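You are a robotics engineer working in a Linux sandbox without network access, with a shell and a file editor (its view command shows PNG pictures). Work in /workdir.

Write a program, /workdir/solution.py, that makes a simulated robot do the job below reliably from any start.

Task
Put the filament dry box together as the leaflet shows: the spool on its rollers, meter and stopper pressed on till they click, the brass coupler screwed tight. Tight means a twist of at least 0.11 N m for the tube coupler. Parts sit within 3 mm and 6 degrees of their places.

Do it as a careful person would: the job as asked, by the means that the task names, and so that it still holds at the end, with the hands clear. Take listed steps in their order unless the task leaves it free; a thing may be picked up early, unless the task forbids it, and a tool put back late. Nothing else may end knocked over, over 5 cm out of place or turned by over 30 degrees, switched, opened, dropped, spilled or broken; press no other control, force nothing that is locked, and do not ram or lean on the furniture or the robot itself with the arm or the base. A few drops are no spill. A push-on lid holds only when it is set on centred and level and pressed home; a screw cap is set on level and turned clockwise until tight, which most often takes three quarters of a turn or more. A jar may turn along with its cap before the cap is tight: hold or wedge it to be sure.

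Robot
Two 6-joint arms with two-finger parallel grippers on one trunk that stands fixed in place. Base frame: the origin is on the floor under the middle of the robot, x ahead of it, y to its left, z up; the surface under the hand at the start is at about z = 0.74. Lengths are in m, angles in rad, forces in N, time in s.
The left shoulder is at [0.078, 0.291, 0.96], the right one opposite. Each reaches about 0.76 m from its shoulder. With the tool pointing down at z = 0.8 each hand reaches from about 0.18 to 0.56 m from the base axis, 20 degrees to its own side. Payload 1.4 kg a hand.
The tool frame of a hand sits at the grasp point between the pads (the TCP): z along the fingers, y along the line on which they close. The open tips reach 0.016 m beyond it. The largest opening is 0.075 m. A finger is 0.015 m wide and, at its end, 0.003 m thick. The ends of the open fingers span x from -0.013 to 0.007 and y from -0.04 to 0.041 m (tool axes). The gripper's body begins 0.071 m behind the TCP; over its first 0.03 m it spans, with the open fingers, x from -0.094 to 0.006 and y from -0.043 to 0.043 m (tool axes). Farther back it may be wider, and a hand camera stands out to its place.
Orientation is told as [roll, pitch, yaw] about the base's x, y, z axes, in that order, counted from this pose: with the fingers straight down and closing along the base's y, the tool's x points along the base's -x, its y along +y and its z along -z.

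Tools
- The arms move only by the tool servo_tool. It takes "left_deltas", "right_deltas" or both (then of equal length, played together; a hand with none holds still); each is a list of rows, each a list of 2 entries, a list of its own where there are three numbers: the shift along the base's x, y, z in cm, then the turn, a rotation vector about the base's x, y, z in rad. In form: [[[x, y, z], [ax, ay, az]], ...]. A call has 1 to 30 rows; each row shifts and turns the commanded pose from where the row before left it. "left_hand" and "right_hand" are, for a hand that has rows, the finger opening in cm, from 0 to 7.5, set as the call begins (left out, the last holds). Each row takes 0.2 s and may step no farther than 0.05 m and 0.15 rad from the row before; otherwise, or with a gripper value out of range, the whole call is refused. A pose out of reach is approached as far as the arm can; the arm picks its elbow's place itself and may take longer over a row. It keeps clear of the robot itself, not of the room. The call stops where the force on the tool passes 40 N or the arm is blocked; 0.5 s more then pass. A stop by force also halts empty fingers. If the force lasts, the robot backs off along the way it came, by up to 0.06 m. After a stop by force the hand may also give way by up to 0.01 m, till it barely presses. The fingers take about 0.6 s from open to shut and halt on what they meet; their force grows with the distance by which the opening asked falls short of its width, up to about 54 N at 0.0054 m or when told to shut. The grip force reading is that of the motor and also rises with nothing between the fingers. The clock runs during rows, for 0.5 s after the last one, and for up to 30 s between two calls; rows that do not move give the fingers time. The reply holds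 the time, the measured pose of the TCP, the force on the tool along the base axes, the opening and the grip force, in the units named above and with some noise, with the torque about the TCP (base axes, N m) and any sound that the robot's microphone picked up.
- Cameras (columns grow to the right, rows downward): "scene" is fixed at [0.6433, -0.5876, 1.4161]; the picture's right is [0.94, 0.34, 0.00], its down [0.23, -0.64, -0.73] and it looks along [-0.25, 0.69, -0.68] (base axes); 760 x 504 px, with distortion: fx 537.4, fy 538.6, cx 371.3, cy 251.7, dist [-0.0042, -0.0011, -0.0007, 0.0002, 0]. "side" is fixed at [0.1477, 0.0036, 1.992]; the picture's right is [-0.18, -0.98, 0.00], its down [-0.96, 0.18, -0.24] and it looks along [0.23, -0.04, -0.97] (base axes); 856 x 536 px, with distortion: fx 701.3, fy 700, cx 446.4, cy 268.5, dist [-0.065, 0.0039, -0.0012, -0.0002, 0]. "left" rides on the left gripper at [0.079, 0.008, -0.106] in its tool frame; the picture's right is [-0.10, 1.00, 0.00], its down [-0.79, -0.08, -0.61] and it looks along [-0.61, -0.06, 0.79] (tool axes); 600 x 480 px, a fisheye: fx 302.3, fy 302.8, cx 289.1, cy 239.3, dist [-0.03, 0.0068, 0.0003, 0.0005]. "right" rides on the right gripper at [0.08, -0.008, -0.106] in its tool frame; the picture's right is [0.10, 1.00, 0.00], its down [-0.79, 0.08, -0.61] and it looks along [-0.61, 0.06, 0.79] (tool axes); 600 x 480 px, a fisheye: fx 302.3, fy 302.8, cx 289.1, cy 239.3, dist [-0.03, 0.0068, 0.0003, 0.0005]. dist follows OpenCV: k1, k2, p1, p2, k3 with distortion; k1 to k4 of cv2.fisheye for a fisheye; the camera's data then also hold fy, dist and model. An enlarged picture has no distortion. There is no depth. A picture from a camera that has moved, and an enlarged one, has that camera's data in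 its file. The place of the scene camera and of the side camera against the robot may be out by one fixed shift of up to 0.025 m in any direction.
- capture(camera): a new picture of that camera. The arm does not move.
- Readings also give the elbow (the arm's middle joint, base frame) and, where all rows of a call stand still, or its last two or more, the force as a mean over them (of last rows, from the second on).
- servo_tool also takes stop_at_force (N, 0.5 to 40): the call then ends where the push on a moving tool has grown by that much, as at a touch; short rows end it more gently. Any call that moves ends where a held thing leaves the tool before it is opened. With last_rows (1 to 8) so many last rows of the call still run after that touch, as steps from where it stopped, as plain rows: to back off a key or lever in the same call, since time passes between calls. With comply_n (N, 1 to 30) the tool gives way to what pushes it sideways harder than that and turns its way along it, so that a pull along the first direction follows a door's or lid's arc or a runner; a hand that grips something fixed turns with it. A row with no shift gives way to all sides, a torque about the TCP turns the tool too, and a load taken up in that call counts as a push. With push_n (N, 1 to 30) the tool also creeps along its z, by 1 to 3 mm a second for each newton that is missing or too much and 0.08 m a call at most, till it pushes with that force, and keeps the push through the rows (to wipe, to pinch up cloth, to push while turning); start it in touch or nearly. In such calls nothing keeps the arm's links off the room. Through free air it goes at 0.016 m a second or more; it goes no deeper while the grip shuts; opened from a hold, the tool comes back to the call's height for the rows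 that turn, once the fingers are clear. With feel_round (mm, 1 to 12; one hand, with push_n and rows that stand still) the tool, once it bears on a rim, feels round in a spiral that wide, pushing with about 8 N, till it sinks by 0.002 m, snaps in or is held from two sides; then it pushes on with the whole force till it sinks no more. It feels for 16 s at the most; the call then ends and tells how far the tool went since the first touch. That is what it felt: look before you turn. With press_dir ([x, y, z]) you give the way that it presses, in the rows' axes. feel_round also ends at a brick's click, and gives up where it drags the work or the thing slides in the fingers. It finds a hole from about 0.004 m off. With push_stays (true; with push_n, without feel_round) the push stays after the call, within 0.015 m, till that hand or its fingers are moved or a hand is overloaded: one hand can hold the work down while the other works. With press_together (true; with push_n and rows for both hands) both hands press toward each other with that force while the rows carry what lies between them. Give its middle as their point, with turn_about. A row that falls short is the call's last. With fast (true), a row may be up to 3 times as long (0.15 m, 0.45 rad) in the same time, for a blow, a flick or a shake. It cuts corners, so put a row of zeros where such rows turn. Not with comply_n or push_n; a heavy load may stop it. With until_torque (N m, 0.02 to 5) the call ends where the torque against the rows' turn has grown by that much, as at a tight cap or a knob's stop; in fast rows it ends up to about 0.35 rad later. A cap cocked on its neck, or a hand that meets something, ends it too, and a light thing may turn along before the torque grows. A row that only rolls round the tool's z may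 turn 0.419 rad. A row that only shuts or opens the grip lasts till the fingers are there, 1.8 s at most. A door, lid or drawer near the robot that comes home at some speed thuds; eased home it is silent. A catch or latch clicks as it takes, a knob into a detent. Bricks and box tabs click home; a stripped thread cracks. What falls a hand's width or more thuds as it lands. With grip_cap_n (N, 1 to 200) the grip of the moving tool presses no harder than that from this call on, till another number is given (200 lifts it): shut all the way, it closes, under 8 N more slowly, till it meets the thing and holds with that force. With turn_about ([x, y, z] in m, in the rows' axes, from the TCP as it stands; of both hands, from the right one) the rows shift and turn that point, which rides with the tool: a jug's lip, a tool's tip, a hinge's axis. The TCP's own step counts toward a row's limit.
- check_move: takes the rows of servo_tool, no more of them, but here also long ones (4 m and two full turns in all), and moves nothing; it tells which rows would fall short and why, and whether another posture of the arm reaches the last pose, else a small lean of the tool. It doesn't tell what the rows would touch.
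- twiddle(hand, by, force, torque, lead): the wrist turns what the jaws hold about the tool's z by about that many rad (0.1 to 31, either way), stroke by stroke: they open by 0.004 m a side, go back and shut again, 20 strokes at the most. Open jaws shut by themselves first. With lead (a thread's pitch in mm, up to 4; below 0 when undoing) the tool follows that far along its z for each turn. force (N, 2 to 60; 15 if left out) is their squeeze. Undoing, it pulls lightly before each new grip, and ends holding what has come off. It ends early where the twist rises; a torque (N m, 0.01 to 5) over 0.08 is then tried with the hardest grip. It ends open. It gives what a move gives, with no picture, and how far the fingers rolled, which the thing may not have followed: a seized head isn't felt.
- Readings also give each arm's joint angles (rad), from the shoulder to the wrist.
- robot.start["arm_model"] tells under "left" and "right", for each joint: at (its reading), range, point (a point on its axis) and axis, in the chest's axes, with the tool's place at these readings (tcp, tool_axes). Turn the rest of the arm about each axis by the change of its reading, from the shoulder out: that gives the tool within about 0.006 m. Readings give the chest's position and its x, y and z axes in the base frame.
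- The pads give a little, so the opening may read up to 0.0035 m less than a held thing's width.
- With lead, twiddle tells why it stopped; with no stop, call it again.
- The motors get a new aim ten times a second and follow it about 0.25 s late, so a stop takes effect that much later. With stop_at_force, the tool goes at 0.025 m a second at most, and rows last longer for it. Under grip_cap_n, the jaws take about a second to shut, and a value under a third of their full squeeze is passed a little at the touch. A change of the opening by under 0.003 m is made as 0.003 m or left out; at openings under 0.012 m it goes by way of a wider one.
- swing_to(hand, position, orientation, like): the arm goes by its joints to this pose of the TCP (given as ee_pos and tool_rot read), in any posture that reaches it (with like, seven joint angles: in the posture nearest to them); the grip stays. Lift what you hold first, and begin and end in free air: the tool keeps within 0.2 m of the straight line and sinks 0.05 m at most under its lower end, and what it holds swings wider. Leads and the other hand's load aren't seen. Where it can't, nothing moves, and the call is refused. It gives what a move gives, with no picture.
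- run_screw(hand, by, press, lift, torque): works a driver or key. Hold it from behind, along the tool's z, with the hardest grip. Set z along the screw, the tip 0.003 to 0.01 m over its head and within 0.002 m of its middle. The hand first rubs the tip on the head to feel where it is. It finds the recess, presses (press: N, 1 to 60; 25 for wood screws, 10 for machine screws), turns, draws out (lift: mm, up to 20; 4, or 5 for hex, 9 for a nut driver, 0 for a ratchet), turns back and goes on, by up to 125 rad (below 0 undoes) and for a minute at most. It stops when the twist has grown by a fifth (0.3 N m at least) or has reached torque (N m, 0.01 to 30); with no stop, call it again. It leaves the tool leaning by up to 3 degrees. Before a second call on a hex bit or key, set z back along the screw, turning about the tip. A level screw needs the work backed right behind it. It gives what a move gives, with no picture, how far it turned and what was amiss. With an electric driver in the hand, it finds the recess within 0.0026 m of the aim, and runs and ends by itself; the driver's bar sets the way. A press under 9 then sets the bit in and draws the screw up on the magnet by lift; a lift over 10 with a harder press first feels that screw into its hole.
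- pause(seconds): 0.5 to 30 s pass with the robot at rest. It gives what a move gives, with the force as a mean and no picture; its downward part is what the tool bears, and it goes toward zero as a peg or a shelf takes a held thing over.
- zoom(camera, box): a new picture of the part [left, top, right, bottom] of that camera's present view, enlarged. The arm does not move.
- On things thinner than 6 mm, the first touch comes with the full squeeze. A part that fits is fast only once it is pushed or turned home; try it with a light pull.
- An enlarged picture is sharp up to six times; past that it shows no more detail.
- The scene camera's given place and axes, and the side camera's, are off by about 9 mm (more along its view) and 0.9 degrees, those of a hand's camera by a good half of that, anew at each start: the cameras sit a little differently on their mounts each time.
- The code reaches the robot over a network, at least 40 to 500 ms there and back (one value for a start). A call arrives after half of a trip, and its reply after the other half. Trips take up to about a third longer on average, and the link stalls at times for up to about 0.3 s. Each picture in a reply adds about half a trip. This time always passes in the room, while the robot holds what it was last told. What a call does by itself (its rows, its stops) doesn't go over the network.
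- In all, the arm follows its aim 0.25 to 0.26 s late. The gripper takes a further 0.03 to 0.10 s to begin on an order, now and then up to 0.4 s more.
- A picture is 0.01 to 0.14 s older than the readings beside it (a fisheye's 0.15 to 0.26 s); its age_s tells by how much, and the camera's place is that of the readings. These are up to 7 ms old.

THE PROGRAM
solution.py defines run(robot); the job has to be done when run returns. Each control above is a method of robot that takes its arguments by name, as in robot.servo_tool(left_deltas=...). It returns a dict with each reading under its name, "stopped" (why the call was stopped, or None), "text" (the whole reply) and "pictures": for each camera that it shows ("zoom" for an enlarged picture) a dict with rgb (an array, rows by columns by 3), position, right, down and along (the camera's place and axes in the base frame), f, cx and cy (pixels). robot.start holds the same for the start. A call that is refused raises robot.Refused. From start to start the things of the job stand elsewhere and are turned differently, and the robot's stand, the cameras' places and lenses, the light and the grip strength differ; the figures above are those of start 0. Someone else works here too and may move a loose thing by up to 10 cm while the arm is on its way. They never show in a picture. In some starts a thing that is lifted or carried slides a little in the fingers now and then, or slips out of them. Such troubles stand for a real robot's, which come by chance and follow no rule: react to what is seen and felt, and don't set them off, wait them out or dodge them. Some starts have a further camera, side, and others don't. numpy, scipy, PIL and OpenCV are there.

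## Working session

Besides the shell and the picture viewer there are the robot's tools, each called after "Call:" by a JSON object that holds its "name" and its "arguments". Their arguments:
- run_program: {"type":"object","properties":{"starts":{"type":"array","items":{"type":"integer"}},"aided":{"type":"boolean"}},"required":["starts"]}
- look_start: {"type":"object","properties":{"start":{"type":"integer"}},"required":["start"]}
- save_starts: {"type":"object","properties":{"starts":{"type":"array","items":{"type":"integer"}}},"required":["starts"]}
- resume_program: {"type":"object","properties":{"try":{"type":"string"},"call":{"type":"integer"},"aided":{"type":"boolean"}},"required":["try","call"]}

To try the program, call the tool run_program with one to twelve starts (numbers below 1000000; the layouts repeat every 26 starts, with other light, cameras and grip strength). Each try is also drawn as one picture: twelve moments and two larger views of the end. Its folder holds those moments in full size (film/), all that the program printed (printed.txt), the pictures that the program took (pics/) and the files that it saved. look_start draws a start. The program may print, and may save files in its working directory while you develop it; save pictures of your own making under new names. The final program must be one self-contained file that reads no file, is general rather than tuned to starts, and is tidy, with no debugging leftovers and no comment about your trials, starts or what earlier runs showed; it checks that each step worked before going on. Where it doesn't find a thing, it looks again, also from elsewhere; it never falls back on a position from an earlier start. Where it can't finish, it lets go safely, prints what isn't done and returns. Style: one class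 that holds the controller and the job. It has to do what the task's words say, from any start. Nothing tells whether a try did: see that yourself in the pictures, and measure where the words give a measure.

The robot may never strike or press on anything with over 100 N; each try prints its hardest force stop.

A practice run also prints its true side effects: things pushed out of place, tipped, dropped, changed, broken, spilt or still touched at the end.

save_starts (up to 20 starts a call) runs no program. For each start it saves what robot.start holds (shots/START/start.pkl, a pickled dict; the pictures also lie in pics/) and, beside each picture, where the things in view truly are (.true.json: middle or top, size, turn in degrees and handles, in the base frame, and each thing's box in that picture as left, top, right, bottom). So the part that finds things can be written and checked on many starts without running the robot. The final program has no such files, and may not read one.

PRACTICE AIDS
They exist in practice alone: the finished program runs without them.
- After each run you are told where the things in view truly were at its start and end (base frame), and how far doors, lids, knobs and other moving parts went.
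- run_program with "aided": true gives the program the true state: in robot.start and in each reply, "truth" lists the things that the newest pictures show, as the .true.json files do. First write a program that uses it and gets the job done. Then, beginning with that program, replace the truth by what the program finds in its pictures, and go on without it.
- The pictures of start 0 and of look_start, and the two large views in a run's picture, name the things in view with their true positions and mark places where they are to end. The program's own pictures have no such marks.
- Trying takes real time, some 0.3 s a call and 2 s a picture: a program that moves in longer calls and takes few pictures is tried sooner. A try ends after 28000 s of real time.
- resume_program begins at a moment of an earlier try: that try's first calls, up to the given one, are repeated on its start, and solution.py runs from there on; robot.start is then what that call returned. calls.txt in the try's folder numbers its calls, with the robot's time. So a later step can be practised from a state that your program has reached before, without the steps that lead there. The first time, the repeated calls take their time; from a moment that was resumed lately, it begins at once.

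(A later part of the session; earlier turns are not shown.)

```bash
cd /workdir && cat src/j_job.py
```

```text
    # ------------------------------------------------------------ the job

    def free_seats(self, thing):
        """The part's carrier, and the poses of those seats on it that no other part has taken."""
        name, seats = SEATS[thing.kind.name]
        carrier = self.things[name]
        taken = [other.pose[:3, 3] for other in self.things.values() if other.kind is thing.kind and other.carrier and other is not thing]
        return carrier, [seat for seat in carrier.pose @ seats if all(length(seat[:3, 3] - place) > 0.02 for place in taken)]

    def misfit(self, thing):
        """How far a part is from the nearest of its free seats: aside, up or down, and turned."""
        poses = np.concatenate([seat @ thing.kind.turns for seat in self.free_seats(thing)[1]])
        centre = thing.kind.shape.centre
        offsets = carry_each(poses, centre[None])[:, 0] - carry(thing.pose, centre)
        angles = length(turn_of(poses @ inverse(thing.pose)))
        if len(thing.kind.turns) >= len(ROUND):
            angles = np.arccos(np.clip(poses[:, :3, 2] @ thing.pose[:3, 2], -1, 1))
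        misfits = np.c_[length(offsets[:, :2]), np.abs(offsets[:, 2]), angles]
        return misfits[(misfits / thing.kind.leeway).max(1).argmin()]

    def rate(self, thing):
        """Note whether a part is seated; one that was so before is given more leeway."""
        if (self.misfit(thing) < thing.kind.leeway * (2 if thing.carrier or thing.fast or thing.turned else 1)).all():
            thing.carrier = self.free_seats(thing)[0]
        else:
            thing.carrier, thing.fast, thing.turned = None, False, 0.0

    def judge(self, arm, thing):
        """Rate a part from a picture of it and its carrier together; returns False if it isn't seen there."""
        view = self.close_up(arm, thing, 0.03)
        self.track(self.free_seats(thing)[0], view)
        seen = self.refit(thing, view)
        self.rate(thing)
        return seen

    def inspect(self, parts):
        """Judge some parts from above, from a second place those that seem amiss; returns the ones not seen."""
        carrier, unseen = self.free_seats(parts[-1])[0], []
        model = carrier.kind.shape
        outline = carry(carrier.pose, block(*np.c_[model.low, model.high][:2], (model.high[2],)))
        for arm in sorted(self.arms, key=lambda arm: -arm.side * carrier.pose[1, 3]):
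            tops = [[*thing.pose[:2, 3], carry(thing.pose, thing.kind.shape.corners)[:, 2].max() + 0.005] for thing in parts]
            with contextlib.suppress(NoWay):
                self.choose(arm)
                self.vantage(arm, np.r_[tops, outline], np.ones(len(parts) + len(outline)), (0.2, 0.33))
                self.track(carrier, self.close_up(arm, carrier))
                unseen = [thing for thing in parts if not self.judge(arm, thing)]
                parts = [thing for thing in parts if thing.carrier is None or thing in unseen]
            if not parts:
                break
        return unseen

    def insert(self, arm, carrier, seat):
        """Put the held part into its seat."""
        thing, kind = arm.held, arm.held.kind
        seat = inverse(carrier.pose) @ self.pose_for(arm, [carrier.pose @ seat], "seat")
        self.travel(arm, joints_for(arm, self.over(arm, carrier.pose @ seat, kind.looks[0])))
        for height in kind.looks[1:]:
            self.compare(arm, carrier, seat)
            arm.engaged = True
            self.glide(arm, self.over(arm, carrier.pose @ seat, height), 0.007)
        for _ in range(4):
            self.dip(arm, carrier, seat)
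            self.lower(arm, carrier.pose @ seat)
            self.compare(arm, carrier, seat)
            if self.entered(thing):
                return
            self.glide(arm, self.over(arm, carrier.pose @ seat, kind.looks[-1] + 0.003), 0.006)
        raise self.missing(carrier, f"doesn't take the {thing.name}")

    def entered(self, thing):
        """Whether a held part is so far in its seat that it can't miss it."""
        return (self.misfit(thing) < np.maximum(thing.kind.leeway, [5 * MM, min(0.6 * thing.kind.rim, 6.5 * MM), 10 * DEG])).all()

    def twist(self, arm, step, rows, torque):
        """Turn the held coupler clockwise by so much a row, as far as there is room; returns whether a torque stopped it."""
        thing, start = arm.held, true_tool(arm)
        axis, angles = shift(thing.pose[:3, 3]), np.arange(rows + 1) * step
        tools = axis @ spins(Z, -angles) @ inverse(axis) @ start
        tools[:, 2, 3] -= PITCH * angles / (2 * np.pi)
        path = joints_for(arm, tools)
        free = joint_room(path) > 0.02
        free[free] = arm_clearance(arm, path[free], hand_balls(arm.width + SPARE / 2), self.obstacles()) > -0.003
        path = path[:1 + np.append(free[1:], False).argmin()] - path[0] + arm.joints
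        stopped = len(path) > 1 and self.drive(arm, path[1:], free=False, until_torque=torque)
        thing.turned += angles[length(path - arm.joints).argmin()] / (2 * np.pi)
        return stopped

    def screw(self, arm):
        """Give the held coupler one stroke, slowly wherever it resists; returns whether it is tight."""
        self.grip(arm, 0, grip_cap_n=HARD)
        stops = 0
        while stops < 2:
            stops = stops + 1 if self.twist(arm, SLOW, 28, TWIST) else 0
            if not stops and not self.twist(arm, BRISK, 100, SNUG):
                return False
            self.relax(arm)
        return True

    def leave(self, arm):
        """Let go of a part in its seat, and see how it lies."""
        thing = arm.held
        self.release(arm)
        if not self.judge(arm, thing) and not (thing.fast or thing.turned):
            raise self.missing(thing, "did not stay where it was put")

    def advance(self, thing):
        """Make the next move toward a part's being home."""
        plan, self.heard = self.plan(thing), ""
        arm = plan.arm
        self.grasp(plan)
        if plan.carrier is self.board:
            self.lift(arm)
            return self.put_aside(arm, [self.board.pose @ plan.seat])
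        if thing.carrier is None:
            self.lift(arm)
            self.insert(arm, plan.carrier, plan.seat)
        if thing.kind.name in FASTENED:
            thing.fast = self.bear_down(arm, self.foot_of(arm)) if thing.kind.name in PRESSED else self.screw(arm)
        self.leave(arm)

    def free_hands(self):
        """Let go of a part that is in its seat, and put any other aside."""
        for arm in self.arms:
            if arm.held is None:
                if arm.engaged:
                    self.release(arm)
            elif arm.held.carrier or self.entered(arm.held):
                self.leave(arm)
            else:
                if arm.engaged:
                    self.lift(arm)
                self.put_aside(arm, self.places_aside(arm.held))

    def clear_up(self):
        """Get the hands free and find what is lost."""
        self.free_hands()
        while self.lost:
            thing = self.lost[0]
            self.find(thing)
            self.lost = [other for other in self.lost if other is not thing]
            if thing.kind.name in SEATS:
                if (self.misfit(thing) < 3 * thing.kind.leeway).all():
                    self.inspect([thing])
                self.rate(thing)

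    def install(self, thing):
        """Work on a part till it is home; a stroke that gets the coupler on doesn't count as an attempt."""
        attempts = 0
        while self.lost or not is_home(thing):
            if attempts == ATTEMPTS or thing.turned > MOST_TURNS:
                raise Trouble(f"the {thing.name} could not be fitted")
            turned = thing.turned
            try:
                self.clear_up()
                if not is_home(thing):
                    self.advance(thing)
            except Trouble as trouble:
                print(f"Trying again: {trouble}.")
            attempts += thing.turned < turned + 0.04

    def assemble(self):
        """Take the leaflet's steps in their order, checking the parts of each before they are covered."""
        for names in STEPS:
            parts = [self.things[name] for name in names]
            for _ in range(3):
                for thing in parts:
                    self.install(thing)
                self.lost += self.inspect(parts)
                if not self.lost and all(map(is_home, parts)):
                    break
            if not all(map(is_home, parts)):
                raise Trouble("a part doesn't stay in its seat")

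    def withdraw(self):
        """Leave nothing in the hands, and take them clear."""
        with contextlib.suppress(Trouble):
            self.free_hands()
        for arm in self.arms:
            with contextlib.suppress(Trouble):
                if arm.held is not None:
                    self.lower(arm, shift(Z * (TABLE - arm.held.pose[2, 3])) @ arm.held.pose)
                    self.release(arm)
            with contextlib.suppress(Trouble):
                self.park(arm)

    def run(self):
        try:
            self.survey()
            self.assemble()
        except Trouble as trouble:
            print(f"Giving up: {trouble}.")
        self.withdraw()
        undone = [name for name in PARTS if name not in self.things or not is_home(self.things[name])]
        print("Not done: " + ", ".join(undone) + "." if undone else "The dry box is put together.")


def run(robot):
    DryBoxJob(robot).run()
```

```bash
cd /workdir && cat src/a_geometry.py src/b_fit.py
```

```text
"""Assemble the filament dry box as its leaflet shows, with two arms and their hand cameras."""
import contextlib
import functools
import itertools
from types import SimpleNamespace as Record

import cv2
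import numpy as np
from scipy.spatial import ConvexHull
from scipy.spatial.transform import Rotation

MM = 1e-3
DEG = np.pi / 180
X, Y, Z = np.eye(3)
TABLE, BOARD = 0.74, 0.746      # heights of the table and of the board that the kit lies on


# ---------------------------------------------------------------- poses

def turn(vector):
    """Rotation matrix of a rotation vector."""
    return cv2.Rodrigues(np.asarray(vector, float))[0]


def turn_of(matrix):
    """Rotation vector of a rotation matrix or pose, or of a stack of them."""
    return Rotation.from_matrix(matrix[..., :3, :3]).as_rotvec()


def pose(rotation=np.eye(3), position=(0, 0, 0)):
    result = np.eye(4)
    result[:3, :3], result[:3, 3] = rotation, position
    return result


def shift(vector):
    return pose(position=vector)


def spin(vector):
    return pose(turn(vector))


def inverse(frame):
    return pose(frame[:3, :3].T, -frame[:3, :3].T @ frame[:3, 3])


def carry(frame, points):
    return np.asarray(points) @ frame[:3, :3].T + frame[:3, 3]


def carry_each(frames, points):
    """Points carried by each frame of a stack."""
    return points @ np.swapaxes(frames[..., :3, :3], -1, -2) + frames[..., None, :3, 3]


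def spins(axis, angles):
    """A stack of frames turned about one axis."""
    cross = np.zeros((4, 4))
    cross[:3, :3] = np.cross(np.eye(3), axis)
    angles = np.asarray(angles, float)[..., None, None]
    return np.eye(4) + np.sin(angles) * cross + (1 - np.cos(angles)) * (cross @ cross)


def unit(vector):
    return vector / np.maximum(np.linalg.norm(vector, axis=-1, keepdims=True), 1e-12)


def length(vector):
    return np.linalg.norm(vector, axis=-1)


def nudged(frame, step):
    """The frame shifted by step[:3] and turned about its own origin by step[3:], in outer axes."""
    return pose(turn(step[3:]) @ frame[:3, :3], frame[:3, 3] + step[:3])


def between(start, end):
    """The step that takes one frame to another, as nudged() reads it."""
    return np.r_[end[:3, 3] - start[:3, 3], turn_of(end[:3, :3] @ start[:3, :3].T)]


def swing(start, end):
    """The shortest rotation that takes one direction to another."""
    axis = np.cross(start, end)
    return turn(unit(axis) * np.arctan2(length(axis), start @ end))


def heading(frame, axis=0):
    return np.arctan2(frame[1, axis], frame[0, axis])


def standing(position, yaw=0.0):
    return pose(turn(Z * yaw), position)


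def lean(frame):
    """Angle between a frame's z and the vertical."""
    return np.arccos(np.clip(frame[2, 2], -1, 1))


# ---------------------------------------------------------------- cameras

def lens_pose(picture):
    left, _, right = np.linalg.svd(np.c_[picture["right"], picture["down"], picture["along"]])
    return pose(left @ right, picture["position"])


def project(lens, points):
    """Pixels of points given in the camera's axes."""
    x, y, z = np.moveaxis(np.asarray(points, float), -1, 0)
    k = lens.get("dist")
    if lens.get("model") == "fisheye":
        radius = np.maximum(np.hypot(x, y), 1e-12)
        angle = np.arctan2(radius, z)
        scale = angle * np.polyval([*k[::-1], 1], angle ** 2) / radius
    else:
        z = np.maximum(z, 1e-4)
        scale = 1 / z
        if k is not None:
            scale = scale * np.polyval([k[4], k[1], k[0], 1], np.minimum((x * x + y * y) / z ** 2, 2))
    return np.stack([lens["f"] * x * scale + lens["cx"], lens.get("fy", lens["f"]) * y * scale + lens["cy"]], -1)


def sight_lines(lens, pixels):
    """Unit directions, in the camera's axes, of pixels."""
    pixels = np.asarray(pixels, float)
    flat = (pixels - [lens["cx"], lens["cy"]]) / [lens["f"], lens.get("fy", lens["f"])]
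    seen = length(flat)[..., None]
    true, k = seen, lens.get("dist")
    if lens.get("model") == "fisheye":
        for _ in range(5):
            true = seen / np.polyval([*k[::-1], 1], true ** 2)
        return np.concatenate([unit(flat) * np.sin(true), np.cos(true)], -1)
    if k is not None:
        for _ in range(5):
            true = seen / np.polyval([k[4], k[1], k[0], 1], true ** 2)
    return unit(np.concatenate([unit(flat) * true, np.ones_like(true)], -1))


# ---------------------------------------------------------------- colours

# Each paint as ranges of log(red / green), log(blue / green) and log(brightness / the wood's).
PAINTS = {
    "teal": ((-9, -0.30), (-0.35, 0.17), (-9, 9)),
    "red": ((0.6, 9), (-0.6, 0.4), (-9, 9)),
    "blue": ((-9, -0.04), (0.08, 9), (-9, 9)),
    "purple": ((0.12, 9), (0.05, 9), (-9, 9)),
    "brass": ((-9, 0.75), (-9, -0.48), (-9, 9)),
    "white": ((-0.05, 0.17), (-0.24, 0.1), (-1.7, 9)),
    "grey": ((-0.06, 0.2), (-0.3, 0.08), (-3, 0.25)),
    "granule": ((0.18, 0.6), (-0.8, -0.24), (-1.9, 0.1)),
    "black": ((-0.2, 0.42), (-0.6, 0.2), (-9, -0.8)),
    "display": ((-0.12, 0.09), (-0.33, -0.08), (-1.3, 9)),
    "card": ((0.18, 0.45), (-0.55, -0.2), (-1.7, 0.1)),
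    "finger": ((-0.2, 0.2), (-0.33, 0.2), (-9, -0.35)),
    "paper": ((-0.05, 0.16), (-0.22, 0.1), (-0.6, 9)),
    "pale": ((0.08, 0.225), (-0.46, -0.22), (-0.5, 9)),
    "any": ((-9, 9), (-9, 9), (-9, 9)),
    "lit brass": ((-0.1, 0.75), (-9, -0.52), (-9, 9)),
    "lit white": ((-0.05, 0.15), (-0.13, 0.1), (0.03, 9)),
    "lit grey": ((-0.06, 0.15), (-0.125, 0.08), (-0.7, 0.2)),
    "lit granule": ((0.18, 0.6), (-0.8, -0.24), (-1.3, 0.1)),
    "lit card": ((0.18, 0.45), (-0.55, -0.2), (-1.2, 0.1)),
    "lit display": ((-0.12, 0.08), (-0.3, -0.08), (-0.6, 9)),
}
PAINT_NAMES = list(PAINTS)
PAINT_RANGES = np.array(list(PAINTS.values()), np.float32)
WOOD_CHROMA = np.array([0.17, -0.31])


def wood_tone(rgb):
    """Log colour of the table's wood in a picture: the white balance and brightness reference."""
    tones = np.log(rgb[::4, ::4].reshape(-1, 3) + 4.0)
    red, blue = tones[:, 0] - tones[:, 1], tones[:, 2] - tones[:, 1]
    wood = tones[(red > 0.03) & (red < 0.36) & (blue < -0.14) & (blue > -0.55)]
    if len(wood) < 300:
        return None
    wood = wood[wood[:, 1] >= np.median(wood[:, 1])]
    green = np.median(wood[:, 1])
    red, blue = np.median(wood[:, [0, 2]] - wood[:, [1]], 0) - WOOD_CHROMA
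    return np.array([green + red, green, green + blue], np.float32)


def likeness(tones, paint):
    """How well balanced log colours match a paint (an index into PAINTS), from 0 to 1."""
    features = np.stack([tones[..., 0] - tones[..., 1], tones[..., 2] - tones[..., 1], tones[..., 1]], -1)
    ranges = PAINT_RANGES[paint]
    inside = np.minimum(features - ranges[..., 0], ranges[..., 1] - features) / np.float32([0.06, 0.06, 0.3])
    return np.clip(0.5 + inside, 0, 1).min(-1)


def blurred(view, sigma):
    sigma = 0.7 * 1.5 ** max(0, round(np.log(sigma / 0.7) / np.log(1.5)))
    if sigma not in view.cache:
        view.cache[sigma] = cv2.GaussianBlur(view.rgb.astype(np.float32), (0, 0), sigma)
    return view.cache[sigma]


# ---------------------------------------------------------------- shapes

def block(x, y, z):
    return np.array(list(itertools.product(x, y, z)), float)


def lathe(profile, centre=(0, 0), sides=36):
    """Corner points of a body of revolution about z, from (radius, height) pairs."""
    angles = np.arange(sides) * 2 * np.pi / sides
    return np.array([[centre[0] + r * np.cos(a), centre[1] + r * np.sin(a), z] for r, z in profile for a in angles])


def slab(half_x, half_y, corner, heights):
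    """Corner points of a plate with rounded corners."""
    angles = np.linspace(0, np.pi / 2, 6)
    return np.array([[sx * (half_x - corner * (1 - np.cos(a))), sy * (half_y - corner * (1 - np.sin(a))), z]
                     for sx in (-1, 1) for sy in (-1, 1) for a in angles for z in heights])


def shape(*solids):
    """A union of convex solids, each given as (paint, corner points in mm), with its edges."""
    corners, ends, sides, planes, paints = [], [], [], [], []
    for paint, points in solids:
        hull = ConvexHull(points * MM)
        _, first, face = np.unique(np.round(hull.equations, 6) + 0.0, axis=0, return_index=True, return_inverse=True)
        face = face.ravel()
        for i, k in itertools.product(range(len(face)), range(3)):
            j = hull.neighbors[i, k]
            if face[i] < face[j]:
                ends.append(np.delete(hull.simplices[i], k) + sum(map(len, corners)))
                sides.append(hull.equations[[i, j], :3])
        corners.append(points * MM)
        planes.append(hull.equations[first])
        paints.append(PAINT_NAMES.index(paint))
    corners, sides = np.concatenate(corners), np.array(sides)
    low, high = corners.min(0), corners.max(0)
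    return Record(corners=corners, ends=np.array(ends), sides=sides, planes=planes, paints=paints, low=low, high=high,
                  sharp=(sides[:, 0] * sides[:, 1]).sum(1) < np.cos(24 * DEG), centre=(low + high) / 2)


def cast(model, origin, directions):
    """Distance, paint and normal of what rays meet first on a shape (inf and -1 for a miss)."""
    count = len(directions)
    nearest, paints, normals = np.full(count, np.inf), np.full(count, -1), np.zeros((count, 3))
    for planes, paint in zip(model.planes, model.paints):
        slope = directions @ planes[:, :3].T
        slope[np.abs(slope) < 1e-9] = 1e-9
        reach = -(planes[:, :3] @ origin + planes[:, 3]) / slope
        entries = np.where(slope < 0, reach, -np.inf)
        face = entries.argmax(1)
        entry = entries[np.arange(count), face]
        hit = (entry > 0) & (entry < np.minimum(np.where(slope > 0, reach, np.inf).min(1), nearest))
        nearest[hit], paints[hit], normals[hit] = entry[hit], paint, planes[face[hit], :3]
    return nearest, paints, normals


def first_hits(eye, rays, others):
    """Distance along each ray to the nearest of the (shape, pose) pairs."""
    depths = np.full(len(rays), np.inf)
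    for model, frame in others:
        middle, radius = carry(frame, model.centre) - eye, length(model.high - model.low) / 2
        near = np.flatnonzero(rays @ middle > np.sqrt(max(middle @ middle - radius ** 2, 0)) - (length(middle) < radius))
        if len(near):
            depths[near] = np.minimum(depths[near], cast(model, carry(inverse(frame), eye), rays[near] @ frame[:3, :3])[0])
    return depths


def hidden(eye, points, others):
    """Which points lie behind, or just in front of, one of the (shape, pose) pairs."""
    return first_hits(eye, unit(points - eye), others) < length(points - eye) + MM


def in_picture(view, points, border=3):
    local = carry(inverse(view.pose), points)
    pixels = project(view.lens, local)
    height, width = view.rgb.shape[:2]
    inside = (local[:, 2] > 0.02) & (pixels > border).all(1) & (pixels < [width - border, height - border]).all(1)
    if view.lens.get("model") == "fisheye":
        inside &= unit(local)[:, 2] > np.cos(60 * DEG)
    return inside


def visible_edges(model, frame, view, grain, count, others=()):
    """Points along the edges of a shape that a view should show, with the paints on their two sides."""
    eye = carry(inverse(frame), view.pose[:3, 3])
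    start, end = model.corners[model.ends[:, 0]], model.corners[model.ends[:, 1]]
    facing = ((eye - start)[:, None] * model.sides).sum(2) > 0
    chosen = np.flatnonzero((facing[:, 0] != facing[:, 1]) | (facing[:, 0] & model.sharp))
    spans = length(np.cross(end - start, unit(start - eye)))[chosen]
    marks = (np.arange(count) + 0.5) / count * spans.sum()
    slot = np.searchsorted(np.cumsum(spans), marks)
    edge, share = chosen[slot], (1 - (np.cumsum(spans)[slot] - marks) / spans[slot])[:, None]
    points = start[edge] * (1 - share) + end[edge] * share
    along = unit(end - start)[edge]
    across = unit(np.cross(along, points - eye))
    rays = unit(np.concatenate([points - grain * across, points + grain * across, points]) - eye)
    depth, paint, normal = (a.reshape(3, count, *a.shape[1:]) for a in cast(model, eye, rays))
    keep = (depth[2] > length(points - eye) - 0.4 * MM) & in_picture(view, carry(frame, points))
    keep &= (paint[0] != paint[1]) | ((paint[0] >= 0) & ((normal[0] * normal[1]).sum(1) < np.cos(30 * DEG)))
    for side in (-1, 1):
        rest = np.flatnonzero(keep)
        beside = carry(frame, points[rest] + side * (grain + MM) * across[rest])
        keep[rest] = ~hidden(view.pose[:3, 3], beside, [*view.blockers, *others])
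    rise = (normal[1] - normal[0]) @ frame[2, :3]
    return Record(points=points[keep], along=along[keep], across=across[keep], paint=paint[:2, keep], rise=rise[keep],
                  edge=edge[keep], share=share[keep])


def match_edges(edges, frame, view, reach):
    """For each edge point, the offset across the edge (pixels) of the best matching edge in the picture."""
    to_lens = inverse(view.pose) @ frame
    pixels = project(view.lens, carry(to_lens, edges.points))
    along = unit(project(view.lens, carry(to_lens, edges.points + 1e-4 * edges.along)) - pixels)
    sideways = (project(view.lens, carry(to_lens, edges.points + 1e-4 * edges.across)) - pixels) / 1e-4
    normal = unit(sideways - along * (sideways * along).sum(1, keepdims=True))
    scale = np.median((sideways * normal).sum(1))
    step = max(0.8, reach * scale / 10)
    taps = np.arange(-13, 14) * step
    grid = (pixels[:, None, None] + taps[None, :, None, None] * normal[:, None, None]
            + np.array([-1.5, 0, 1.5])[None, None, :, None] * step * along[:, None, None])
    grid = grid.reshape(len(pixels), -1, 2).astype(np.float32)
    strip = cv2.remap(blurred(view, 0.8 * step), grid, None, cv2.INTER_LINEAR, borderMode=cv2.BORDER_REPLICATE)
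    strip = strip.reshape(len(pixels), len(taps), 3, 3).mean(2)
    tones = np.log(strip + 4) - view.tone
    slope = strip[:, 2:] - strip[:, :-2]
    steep = length(slope)
    contrast = steep[:, 2:-2] / (length(strip[:, 3:-3]) + 30)
    score = contrast ** 2 / (contrast ** 2 + 0.05 ** 2)
    score *= (steep[:, 2:-2] >= steep[:, 1:-3]) & (steep[:, 2:-2] > steep[:, 3:-1])
    flanks = (tones[:, 1:-5], tones[:, 5:-1])
    for side in (0, 1):
        own, other = edges.paint[side][:, None], edges.paint[1 - side][:, None]
        score *= np.where(own >= 0, 0.1 + 0.9 * likeness(flanks[side], own), 1 - 0.7 * likeness(flanks[side], other))
    matt_crease = ((edges.paint[0] == edges.paint[1]) & (edges.paint[0] != PAINT_NAMES.index("brass")))[:, None]
    score *= np.where(matt_crease & (edges.rise[:, None] * np.sign(slope[:, 2:-2, 1]) < -0.25), 0.15, 1)
    best = (score * np.exp(-0.5 * (taps[3:-3] / max(reach * scale * 0.7, 2)) ** 2)).argmax(1)
    rows = np.arange(len(best))
    before, peak, after = (steep[rows, best + k] for k in (1, 2, 3))
    offset = taps[best + 3] + step * np.clip(0.5 * (before - after) / np.minimum(before - 2 * peak + after, -1e-6), -1, 1)
    return Record(pixels=pixels + offset[:, None] * normal, normal=normal, score=score[rows, best], scale=scale)


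def edge_gaps(edges, matches, frame, view):
    """Distances (m, at the shape) between projected edge points and their matches."""
    pixels = project(view.lens, carry(inverse(view.pose) @ frame, edges.points))
    return ((matches.pixels - pixels) * matches.normal).sum(1) / matches.scale


def fit(model, start, views, spread, reaches=(8, 4, 2, 1, 1), count=500, prior=None, others=()):
    """Pose of a shape that lays its edges on those in the views.

    spread is the uncertainty of the prior pose (start, unless given) as six standard deviations or as a covariance;
    reaches are the search widths in mm. The result's support is the share of the expected edges that was found.
    """
    prior = start if prior is None else prior
    spread = np.asarray(spread, float)
    stiffness = np.diag(spread ** -2) if spread.ndim == 1 else np.linalg.inv(spread)
    frame, found, normal = start, [], stiffness
    for reach in np.array(reaches) * MM:
        found, independent = [], 60 * min(1.0, MM / reach)
        for view in views:
            pixel = length(carry(frame, model.centre) - view.pose[:3, 3]) / view.lens["f"]
            edges = visible_edges(model, frame, view, max(1.3 * pixel, 0.12 * reach, 0.3 * MM), count, others)
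            if len(edges.points) >= 8:
                found.append((edges, match_edges(edges, frame, view, reach), view, max(0.2 * reach, 0.5 * pixel)))
        for _ in range(4):
            normal, pull = stiffness.copy(), stiffness @ between(frame, prior)
            for edges, matches, view, sigma in found:
                gaps = edge_gaps(edges, matches, frame, view)
                slopes = np.stack([gaps - edge_gaps(edges, matches, nudged(frame, 1e-5 * e), view) for e in np.eye(6)], 1) / 1e-5
                weight = matches.score / (1 + (gaps / (1.5 * sigma)) ** 2) / sigma ** 2 * independent / count
                normal += slopes.T @ (slopes * weight[:, None])
                pull += slopes.T @ (gaps * weight)
            frame = nudged(frame, np.linalg.solve(normal, pull))
    hits = [m.score * (np.abs(edge_gaps(e, m, frame, v)) < max(2 * sigma, 0.5 * MM)) for e, m, v, sigma in found]
    hits = np.concatenate(hits) if hits else np.zeros(0)
    return Record(pose=frame, support=hits.sum() / (len(hits) + 0.04 * count), seen=len(hits) / count,
                  covariance=np.linalg.inv(normal), found=found)
```

```bash
cd /workdir && cat src/c_models.py src/d_arms.py
```

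```text
# ---------------------------------------------------------------- the kit and the gripper (mm)

def base_shape():
    solids = [("teal", slab(102, 48, 6, (0, 7)))]
    for s in (-1, 1):
        for x0, x1, c0, c1 in ((-95, -39.4, 2, 1.5), (-32.6, 32.6, 1.5, 1.5), (39.4, 95, 1.5, 2)):
            solids.append(("teal", np.r_[block((x0, x1), (s * 31, s * 40), (1, 25)),
                                         block((x0 + c0, x1 - c1), (s * 31, s * 38), (28.8,))]))
        solids += [("teal", block((-95, 95), (s * 31, s * 40), (1, 19))),
                   ("teal", block((-95, 95), (s * 38, s * 40), (1, 24.9))),
                   ("teal", block((s * 62, s * 65.5), (-31, 31), (1, 23.7))),
                   ("teal", block((s * 90.5, s * 94), (-31, 31), (1, 23.7)))]
        solids += [("teal", block((e * 62, e * 94), (s * 26.5, s * 31), (1, 23.7))) for e in (-1, 1)]
    return shape(*solids)


def hood_shape():
    solids = [("teal", slab(99, 44, 4, (140.3, 143))),
              ("teal", np.r_[slab(21.8, 6.8, 2, (142, 165)), slab(20.3, 5.3, 1, (166.8,))]),
              ("white", lathe([(4.9, 143), (4.9, 150.2), (3.9, 151.2)], (46, -22), 20)),
              ("brass", lathe([(5, 143), (5, 150), (4, 151)], (76, 16), 20))]
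    ring = lathe([(20.8, 142), (20.8, 149.3), (24.3, 142), (24.3, 149.3)], (-62, 0), 24).reshape(4, 24, 3)
    solids += [("teal", np.r_[ring[:, k - 1], ring[:, k]]) for k in range(24)]
    for s in (-1, 1):
        solids += [("teal", block((-98.6, 98.6), (s * 41.2, s * 44), (0, 6))),
                   ("teal", block((s * 96.3, s * 98.7), (-43.9, 43.9), (0, 6)))]
    return shape(*solids)


def both_ends(*solids):
    return [(paint, points * [1, 1, s]) for paint, points in solids for s in (-1, 1)]


def basket_shape():
    rim = [slab(145 - inset, 115 - inset, 20 - inset, (0,)) for inset in (0, 4.5)]
    order = np.argsort(np.arctan2(rim[0][:, 1], rim[0][:, 0]))
    outer, inner = rim[0][order], rim[1][order]
    walls = [np.array([outer[k - 1], outer[k], inner[k - 1], inner[k]]) for k in range(len(order))]
    return shape(*[("paper", np.r_[wall, wall + Z * 60]) for wall in walls])


LEAFLET_SLANT = 30 * DEG
SHAPES = {
    "leaflet": shape(("paper", carry(spin(Y * LEAFLET_SLANT), block((0, 3), (-210, 210), (1, 297))))),
    "basket": basket_shape(),
    "board": shape(("pale", slab(285, 150, 8, (0, 6))), ("grey", block((147, 243), (-110, -42), (5, 8.5))),
                   *[("grey", np.r_[block((156, 244), (50, 110), (5, 9)), block(end, (50, 110), (21,))])
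                     for end in ((156, 159), (241, 244))]),
    "base": base_shape(),
    "hood": hood_shape(),
    "roller": shape(("white", lathe([(8, -25), (8, 25)], sides=24)),
                    *both_ends(("white", lathe([(8, 24), (10.5, 26.5), (10.5, 29.6)], sides=24)),
                               ("any", lathe([(2.3, 27), (2.3, 36.5)], sides=16)))),
    "spool": shape(("purple", lathe([(53.7, -19.5), (53.7, 19.5)], sides=48)),
                   *both_ends(("card", lathe([(60, 19.5), (60, 22)], sides=48)),
                              ("black", lathe([(16, 0), (16, 22.05)], sides=24)))),
    "cartridge": shape(("grey", np.r_[slab(11, 25, 2, (-27.8, 27.8)), slab(9.8, 23.8, 1, (-29, 29))]),
                       ("granule", block((-11.05, 11.05), (-22.5, 22.5), (-23.5, 23.5))),
                       ("granule", block((-8.3, 8.3), (-25.05, 25.05), (-23.5, 23.5)))),
    "meter": shape(("black", lathe([(20.5, -8), (20.5, 7), (19.5, 8)])),
                   ("display", block((-15, 15), (-8.6, 8.6), (0, 8.05)))),
    "stopper": shape(("red", lathe([(8.5, -7.7), (8.5, 6.2), (7, 7.7)])),
                     ("black", lathe([(5, -7.75), (5, 0)], sides=24))),
    "coupler": shape(("brass", lathe([(10.7, -9), (10.7, 3)])), ("blue", lathe([(6, 3), (6, 7.5)])),
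                     ("blue", lathe([(7, 7), (7, 9)])), ("any", lathe([(2, 8), (2, 9.02)], sides=24))),
}
FINGER_SECTIONS = ((16, -4.1, 5.3, -0.3, 2), (14.5, -5.5, 6.5, -0.35, 2.5), (-13, -30, 6.8, 0.66, 7.5),
                   (-53.7, -66.1, 6.6, 3.25, 24.8))      # z, back x, front x, inner y, outer y
PALM = shape(("finger", block((-96, 9), (-70, 70), (-85, -50))), ("finger", lathe([(30, -200), (30, -80)], (-44, 0), 12)))


@functools.lru_cache
def fingers_shape(opening):
    half = opening / 2 / MM
    solids = []
    for s in (-1, 1):
        cuts = [block((back, front), (s * (half + inner), s * (half + outer)), (z,))
                for z, back, front, inner, outer in FINGER_SECTIONS]
        solids += [("finger", np.concatenate(cuts[:3])), ("finger", np.concatenate(cuts[2:]))]
    return shape(*solids)



# ---------------------------------------------------------------- kinematics

# Joint axes and their offsets from the joint before: swivel, shoulder, elbow, wrist pitch, wrist side, roll.
LINKS = ((Z, (0, 0, 0)), (Y, (0.02, 0, 0)), (Y, (0, 0, 0.264)), (Y, (-0.06, 0, 0.245)), (-X, (0, 0, 0.074)), (Z, (0, 0, 0)))
TOOL_OFFSET = np.array([0.044, 0, 0.1663])
UPPER_ARM, FOREARM, ELBOW_CRANK = 0.264, np.hypot(0.245, 0.06), np.arctan2(0.06, 0.245)
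JOINT_LOW = np.array([-2.2, -1.0, ELBOW_CRANK + 0.25, -1.535, -1.535, -2.059])
JOINT_HIGH = np.array([2.2, 2.05, 2.9, 1.535, 1.535, 2.059])
FRICTION_LAG = np.array([10, 24, 15, 13, 16, 14]) * 1e-3      # how far a joint trails its command
STIFFNESS = np.array([80, 80, 80, 12, 10, 10])               # N m per rad
BACKLASH = np.array([3.3, 0, 0, 0, 2.1, 1.5]) * 1e-3
# Expected size of an arm's errors: joint zeros, sag, the foot's pose, the tool's pose.
ERROR_SPREAD = np.repeat([0.03, 0.04, 0.007, 0.012, 0.002, 0.005], [6, 4, 3, 3, 3, 3])


def link_frames(joints):
    """Frames of the six links and of the tool, relative to the arm's foot; joints may be a stack."""
    frames = [np.eye(4)]
    for k, (axis, offset) in enumerate(LINKS):
        frames.append(frames[-1] @ shift(offset) @ spins(axis, joints[..., k]))
    return frames[1:] + [frames[-1] @ shift(TOOL_OFFSET)]


def solve_joints(tool):
    """Joint angles for tool poses relative to the arm's foot (nan where out of reach)."""
    x, z = tool[..., :3, 0], tool[..., :3, 2]
    wrist = tool[..., :3, 3] - TOOL_OFFSET[0] * x - TOOL_OFFSET[2] * z
    swivel = np.arctan2(wrist[..., 1], wrist[..., 0])
    level = np.swapaxes(spins(Z, swivel)[..., :3, :3], -1, -2)
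    x, z, wrist = (np.moveaxis((level @ v[..., None])[..., 0], -1, 0) for v in (x, z, wrist))
    pitch, side = np.arctan2(z[0], z[2]) % (2 * np.pi), np.arcsin(np.clip(z[1], -1, 1))
    out = wrist[0] - LINKS[1][1][0] - LINKS[4][1][2] * np.sin(pitch)
    up = wrist[2] - LINKS[4][1][2] * np.cos(pitch)
    cosine = (out ** 2 + up ** 2 - UPPER_ARM ** 2 - FOREARM ** 2) / (2 * UPPER_ARM * FOREARM)
    bend = np.where(np.abs(cosine) < 1, np.arccos(np.clip(cosine, -1, 1)), np.nan)
    shoulder = np.arctan2(out, up) - np.arctan2(FOREARM * np.sin(bend), UPPER_ARM + FOREARM * np.cos(bend))
    roll = np.arctan2(x[1] * np.cos(side) - (x[0] * np.sin(pitch) + x[2] * np.cos(pitch)) * np.sin(side),
                      x[0] * np.cos(pitch) - x[2] * np.sin(pitch))
    elbow = bend + ELBOW_CRANK
    return np.stack([swivel, shoulder, elbow, pitch - shoulder - elbow, side, roll], -1)


def joint_errors(errors, joints):
    """How far the links stand from their readings: zero offsets, and sag in proportion to gravity's lever."""
    slopes = np.cumsum(joints[..., 1:4], -1) - [0, ELBOW_CRANK, 0]
    levers = np.cumsum((np.sin(slopes) * [UPPER_ARM, FOREARM, 0.14])[..., ::-1], -1)[..., ::-1]
    sideways = -0.07 * np.sin(joints[..., 4:5]) * np.cos(slopes[..., 2:])
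    still = np.zeros_like(sideways)
    return errors[:6] + np.concatenate([still, errors[6:9] * levers, -errors[9] * sideways, still], -1)


def true_frames(arm, joints, errors=None):
    """Where the links and the tool of an arm really are, by its calibration."""
    errors = arm.errors if errors is None else errors
    frames = [nudged(arm.foot, errors[10:16]) @ f for f in link_frames(joints + joint_errors(errors, joints))]
    return frames[:-1] + [frames[-1] @ nudged(np.eye(4), errors[16:])]


def true_tool(arm, joints=None):
    return true_frames(arm, arm.joints if joints is None else joints)[-1]


def joints_for(arm, tool):
    """The joint angles at which the tool really has the given poses."""
    ideal = solve_joints(inverse(nudged(arm.foot, arm.errors[10:16])) @ tool @ inverse(nudged(np.eye(4), arm.errors[16:])))
    return ideal - joint_errors(arm.errors, ideal - arm.errors[:6])


def joint_room(joints):
    """Distance from the nearest joint limit, negative where a pose is out of reach."""
    return np.nan_to_num(np.minimum(joints - JOINT_LOW, JOINT_HIGH - joints).min(-1), nan=-1)


def tool_slopes(arm, joints, point):
    """Motion of a point that rides with the tool, and the tool's turn, per joint angle."""
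    frames = true_frames(arm, joints)
    axes = [frame[:3, :3] @ axis for frame, (axis, _) in zip(frames, LINKS)]
    return np.array([np.r_[np.cross(axis, point - frame[:3, 3]), axis] for frame, axis in zip(frames, axes)]).T


def calibrate(arms, sightings, landmark):
    """Errors of the arms, and the pose of a landmark, that best explain how the hand cameras saw it."""
    size = len(ERROR_SPREAD)
    state = np.concatenate([arm.errors for arm in arms] + [np.zeros(6)])
    level = between(landmark, standing([*landmark[:2, 3], BOARD], heading(landmark)))
    expected = np.r_[np.zeros(size * len(arms)), level]
    spread = np.concatenate([ERROR_SPREAD] * len(arms) + [[1, 1, 0.003, 0.012, 0.012, 1]])

    def gaps(values):
        place, result = nudged(landmark, values[-6:]), np.zeros((len(sightings), 6))
        for k, arm in enumerate(arms):
            own = [i for i, s in enumerate(sightings) if s.arm is arm]
            if own:
                tools = true_frames(arm, np.array([sightings[i].joints for i in own]), values[k * size:(k + 1) * size])[-1]
                seen = tools @ np.array([sightings[i].from_tool for i in own])
                result[own] = np.c_[seen[:, :3, 3] - place[:3, 3], turn_of(seen @ inverse(place))]
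        return result / np.repeat([0.0009, 0.004], 3)

    for _ in range(4):
        now = gaps(state)
        weight = np.repeat(1 / (1 + (now ** 2).sum(1) / (4 * np.median((now ** 2).sum(1)) + 12)), 6)
        slopes = np.stack([(gaps(state + 1e-6 * e) - now).ravel() for e in np.eye(len(state))], 1) / 1e-6
        state = state - np.linalg.solve(slopes.T @ (slopes * weight[:, None]) + np.diag(spread ** -2),
                                        slopes.T @ (now.ravel() * weight) + (state - expected) / spread ** 2)
    return [state[k * size:(k + 1) * size] for k in range(len(arms))], nudged(landmark, state[-6:])


# ---------------------------------------------------------------- clearance

FAR = 0.03              # clearances beyond this are not told apart
BODY_MARGIN = 0.009     # what the robot keeps between an arm and its body
FOREARM_BALLS = np.array([(-0.06, 0, 0.1), (-0.06, 0, 0.17), (-0.06, 0, 0.245)])
WRIST_BALLS = np.array([(0, 0, 0.04), (-0.06, 0, 0.074)])


def box(frame, half_sizes):
    return Record(frame=frame, half=np.array(half_sizes, float), round=False)


def drum(frame, radius, half_height):
    return Record(frame=frame, half=np.array([radius, radius, half_height], float), round=True)


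def upright_box(x, y, z):
    """A box from three (low, high) pairs in mm."""
    limits = np.array([x, y, z]) * MM
    return box(shift(limits.mean(1)), np.diff(limits)[:, 0] / 2)


def upright_drum(radius, z, centre=(0, 0)):
    return drum(shift(np.array([*centre, np.mean(z)]) * MM), radius * MM, (z[1] - z[0]) / 2 * MM)


# The robot's stand, its mast, and the feet of the arms with their plates.
BODY = [upright_box((-100, 160), (-420, 420), (790, 855)), upright_drum(45, (850, 1600), (-30, 0)),
        *[upright_drum(65, (850, 1050), (60, y)) for y in (-300, 300)],
        *[upright_box((-100, 80), (y - 105, y + 105), (850, 878)) for y in (-300, 300)]]


def placed(solids, frame):
    return [Record(frame=frame @ solid.frame, half=solid.half, round=solid.round) for solid in solids]


def distance_to(solid, points):
    """Signed distance from points to a box or drum."""
    local = carry(inverse(solid.frame), points)
    if solid.round:
        beyond = np.stack([length(local[..., :2]), np.abs(local[..., 2])], -1) - solid.half[1:]
    else:
        beyond = np.abs(local) - solid.half
    return length(np.maximum(beyond, 0)) + np.minimum(beyond.max(-1), 0)


def clearance(balls, radii, solids):
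    """For each set of balls (sets, balls, 3), the least gap to the solids."""
    gaps = np.full(balls.shape[:2], FAR)
    x, y, z = (np.ascontiguousarray(balls[..., k]) for k in range(3))
    for solid in solids:
        centre, extent = solid.frame[:3, 3], np.abs(solid.frame[:3, :3]) @ solid.half + FAR
        near = np.nonzero((np.abs(z - centre[2]) < extent[2] + radii) & (np.abs(x - centre[0]) < extent[0] + radii)
                          & (np.abs(y - centre[1]) < extent[1] + radii))
        gaps[near] = np.minimum(gaps[near], distance_to(solid, balls[near]) - radii[near[1]])
    return gaps.min(1)


def in_sight(eyes, points, solids):
    """Whether the lines from eyes to points pass the solids' bounding boxes."""
    free = np.ones(np.broadcast(eyes, points).shape[:-1], bool)
    for solid in solids:
        start, end = carry(inverse(solid.frame), eyes), carry(inverse(solid.frame), points)
        planes = np.array([(side * solid.half - start) / (end - start + 1e-9) for side in (-1, 1)])
        free &= np.maximum(planes.min(0).max(-1), 0) > np.minimum(planes.max(0).min(-1), 1)
    return free


def hand_balls(opening):
    """Balls (x, y, z, radius) in the tool frame that fill the hand; the farther from the tips, the more padded."""
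    balls = [(90, 0, -132, 30)] + [(x, 0, -122, 14) for x in (0, 20, 40, 60)] + [(-44, 0, z, 38) for z in (-105, -135, -165)]
    balls += [(x, y, -76, 18) for x in (-84, -57, -31, -4) for y in (-40, -13, 13, 40)]
    for z, back, thickness, count in ((14.5, -5.5, 3, 3), (9, -10, 4, 4), (2, -17, 5, 4), (-6, -24, 7, 4), (-16, -34, 10, 4),
                                      (-28, -53, 15, 4), (-40, -78, 21, 5), (-55, -97, 29, 5)):
        radius = thickness / 2
        balls += [(x, side * (opening / 2 / MM + radius), z, radius + max(0, -z) / 20)
                  for x in np.linspace(back + radius, 6.5 - radius, count) for side in (-1, 1)]
    return np.array(balls) * MM


def arm_clearance(arm, joints, balls, solids):
    """Least gap between the solids and an arm whose tool carries the given balls, for a stack of joint angles.

    The robot keeps clear of its own body by its readings, so that has to be allowed for as well.
    """
    def gaps(errors, solids):
        frames = true_frames(arm, joints, errors)
        centres = np.concatenate([carry_each(frames[-1], balls[:, :3]), carry_each(frames[2], FOREARM_BALLS),
                                  carry_each(frames[3], WRIST_BALLS)], 1)
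        return clearance(centres, np.r_[balls[:, 3], [0.05] * 5], solids)

    return np.minimum(gaps(arm.errors, solids), gaps(0 * arm.errors, BODY) - BODY_MARGIN)


def strides(start, end, size):
    """Evenly spaced joint angles from just after start to end, no joint moving by more than size at a time."""
    count = max(1, int(np.ceil(np.abs(end - start).max() / size)))
    return start + (end - start) * (np.arange(1, count + 1) / count)[:, None]
```

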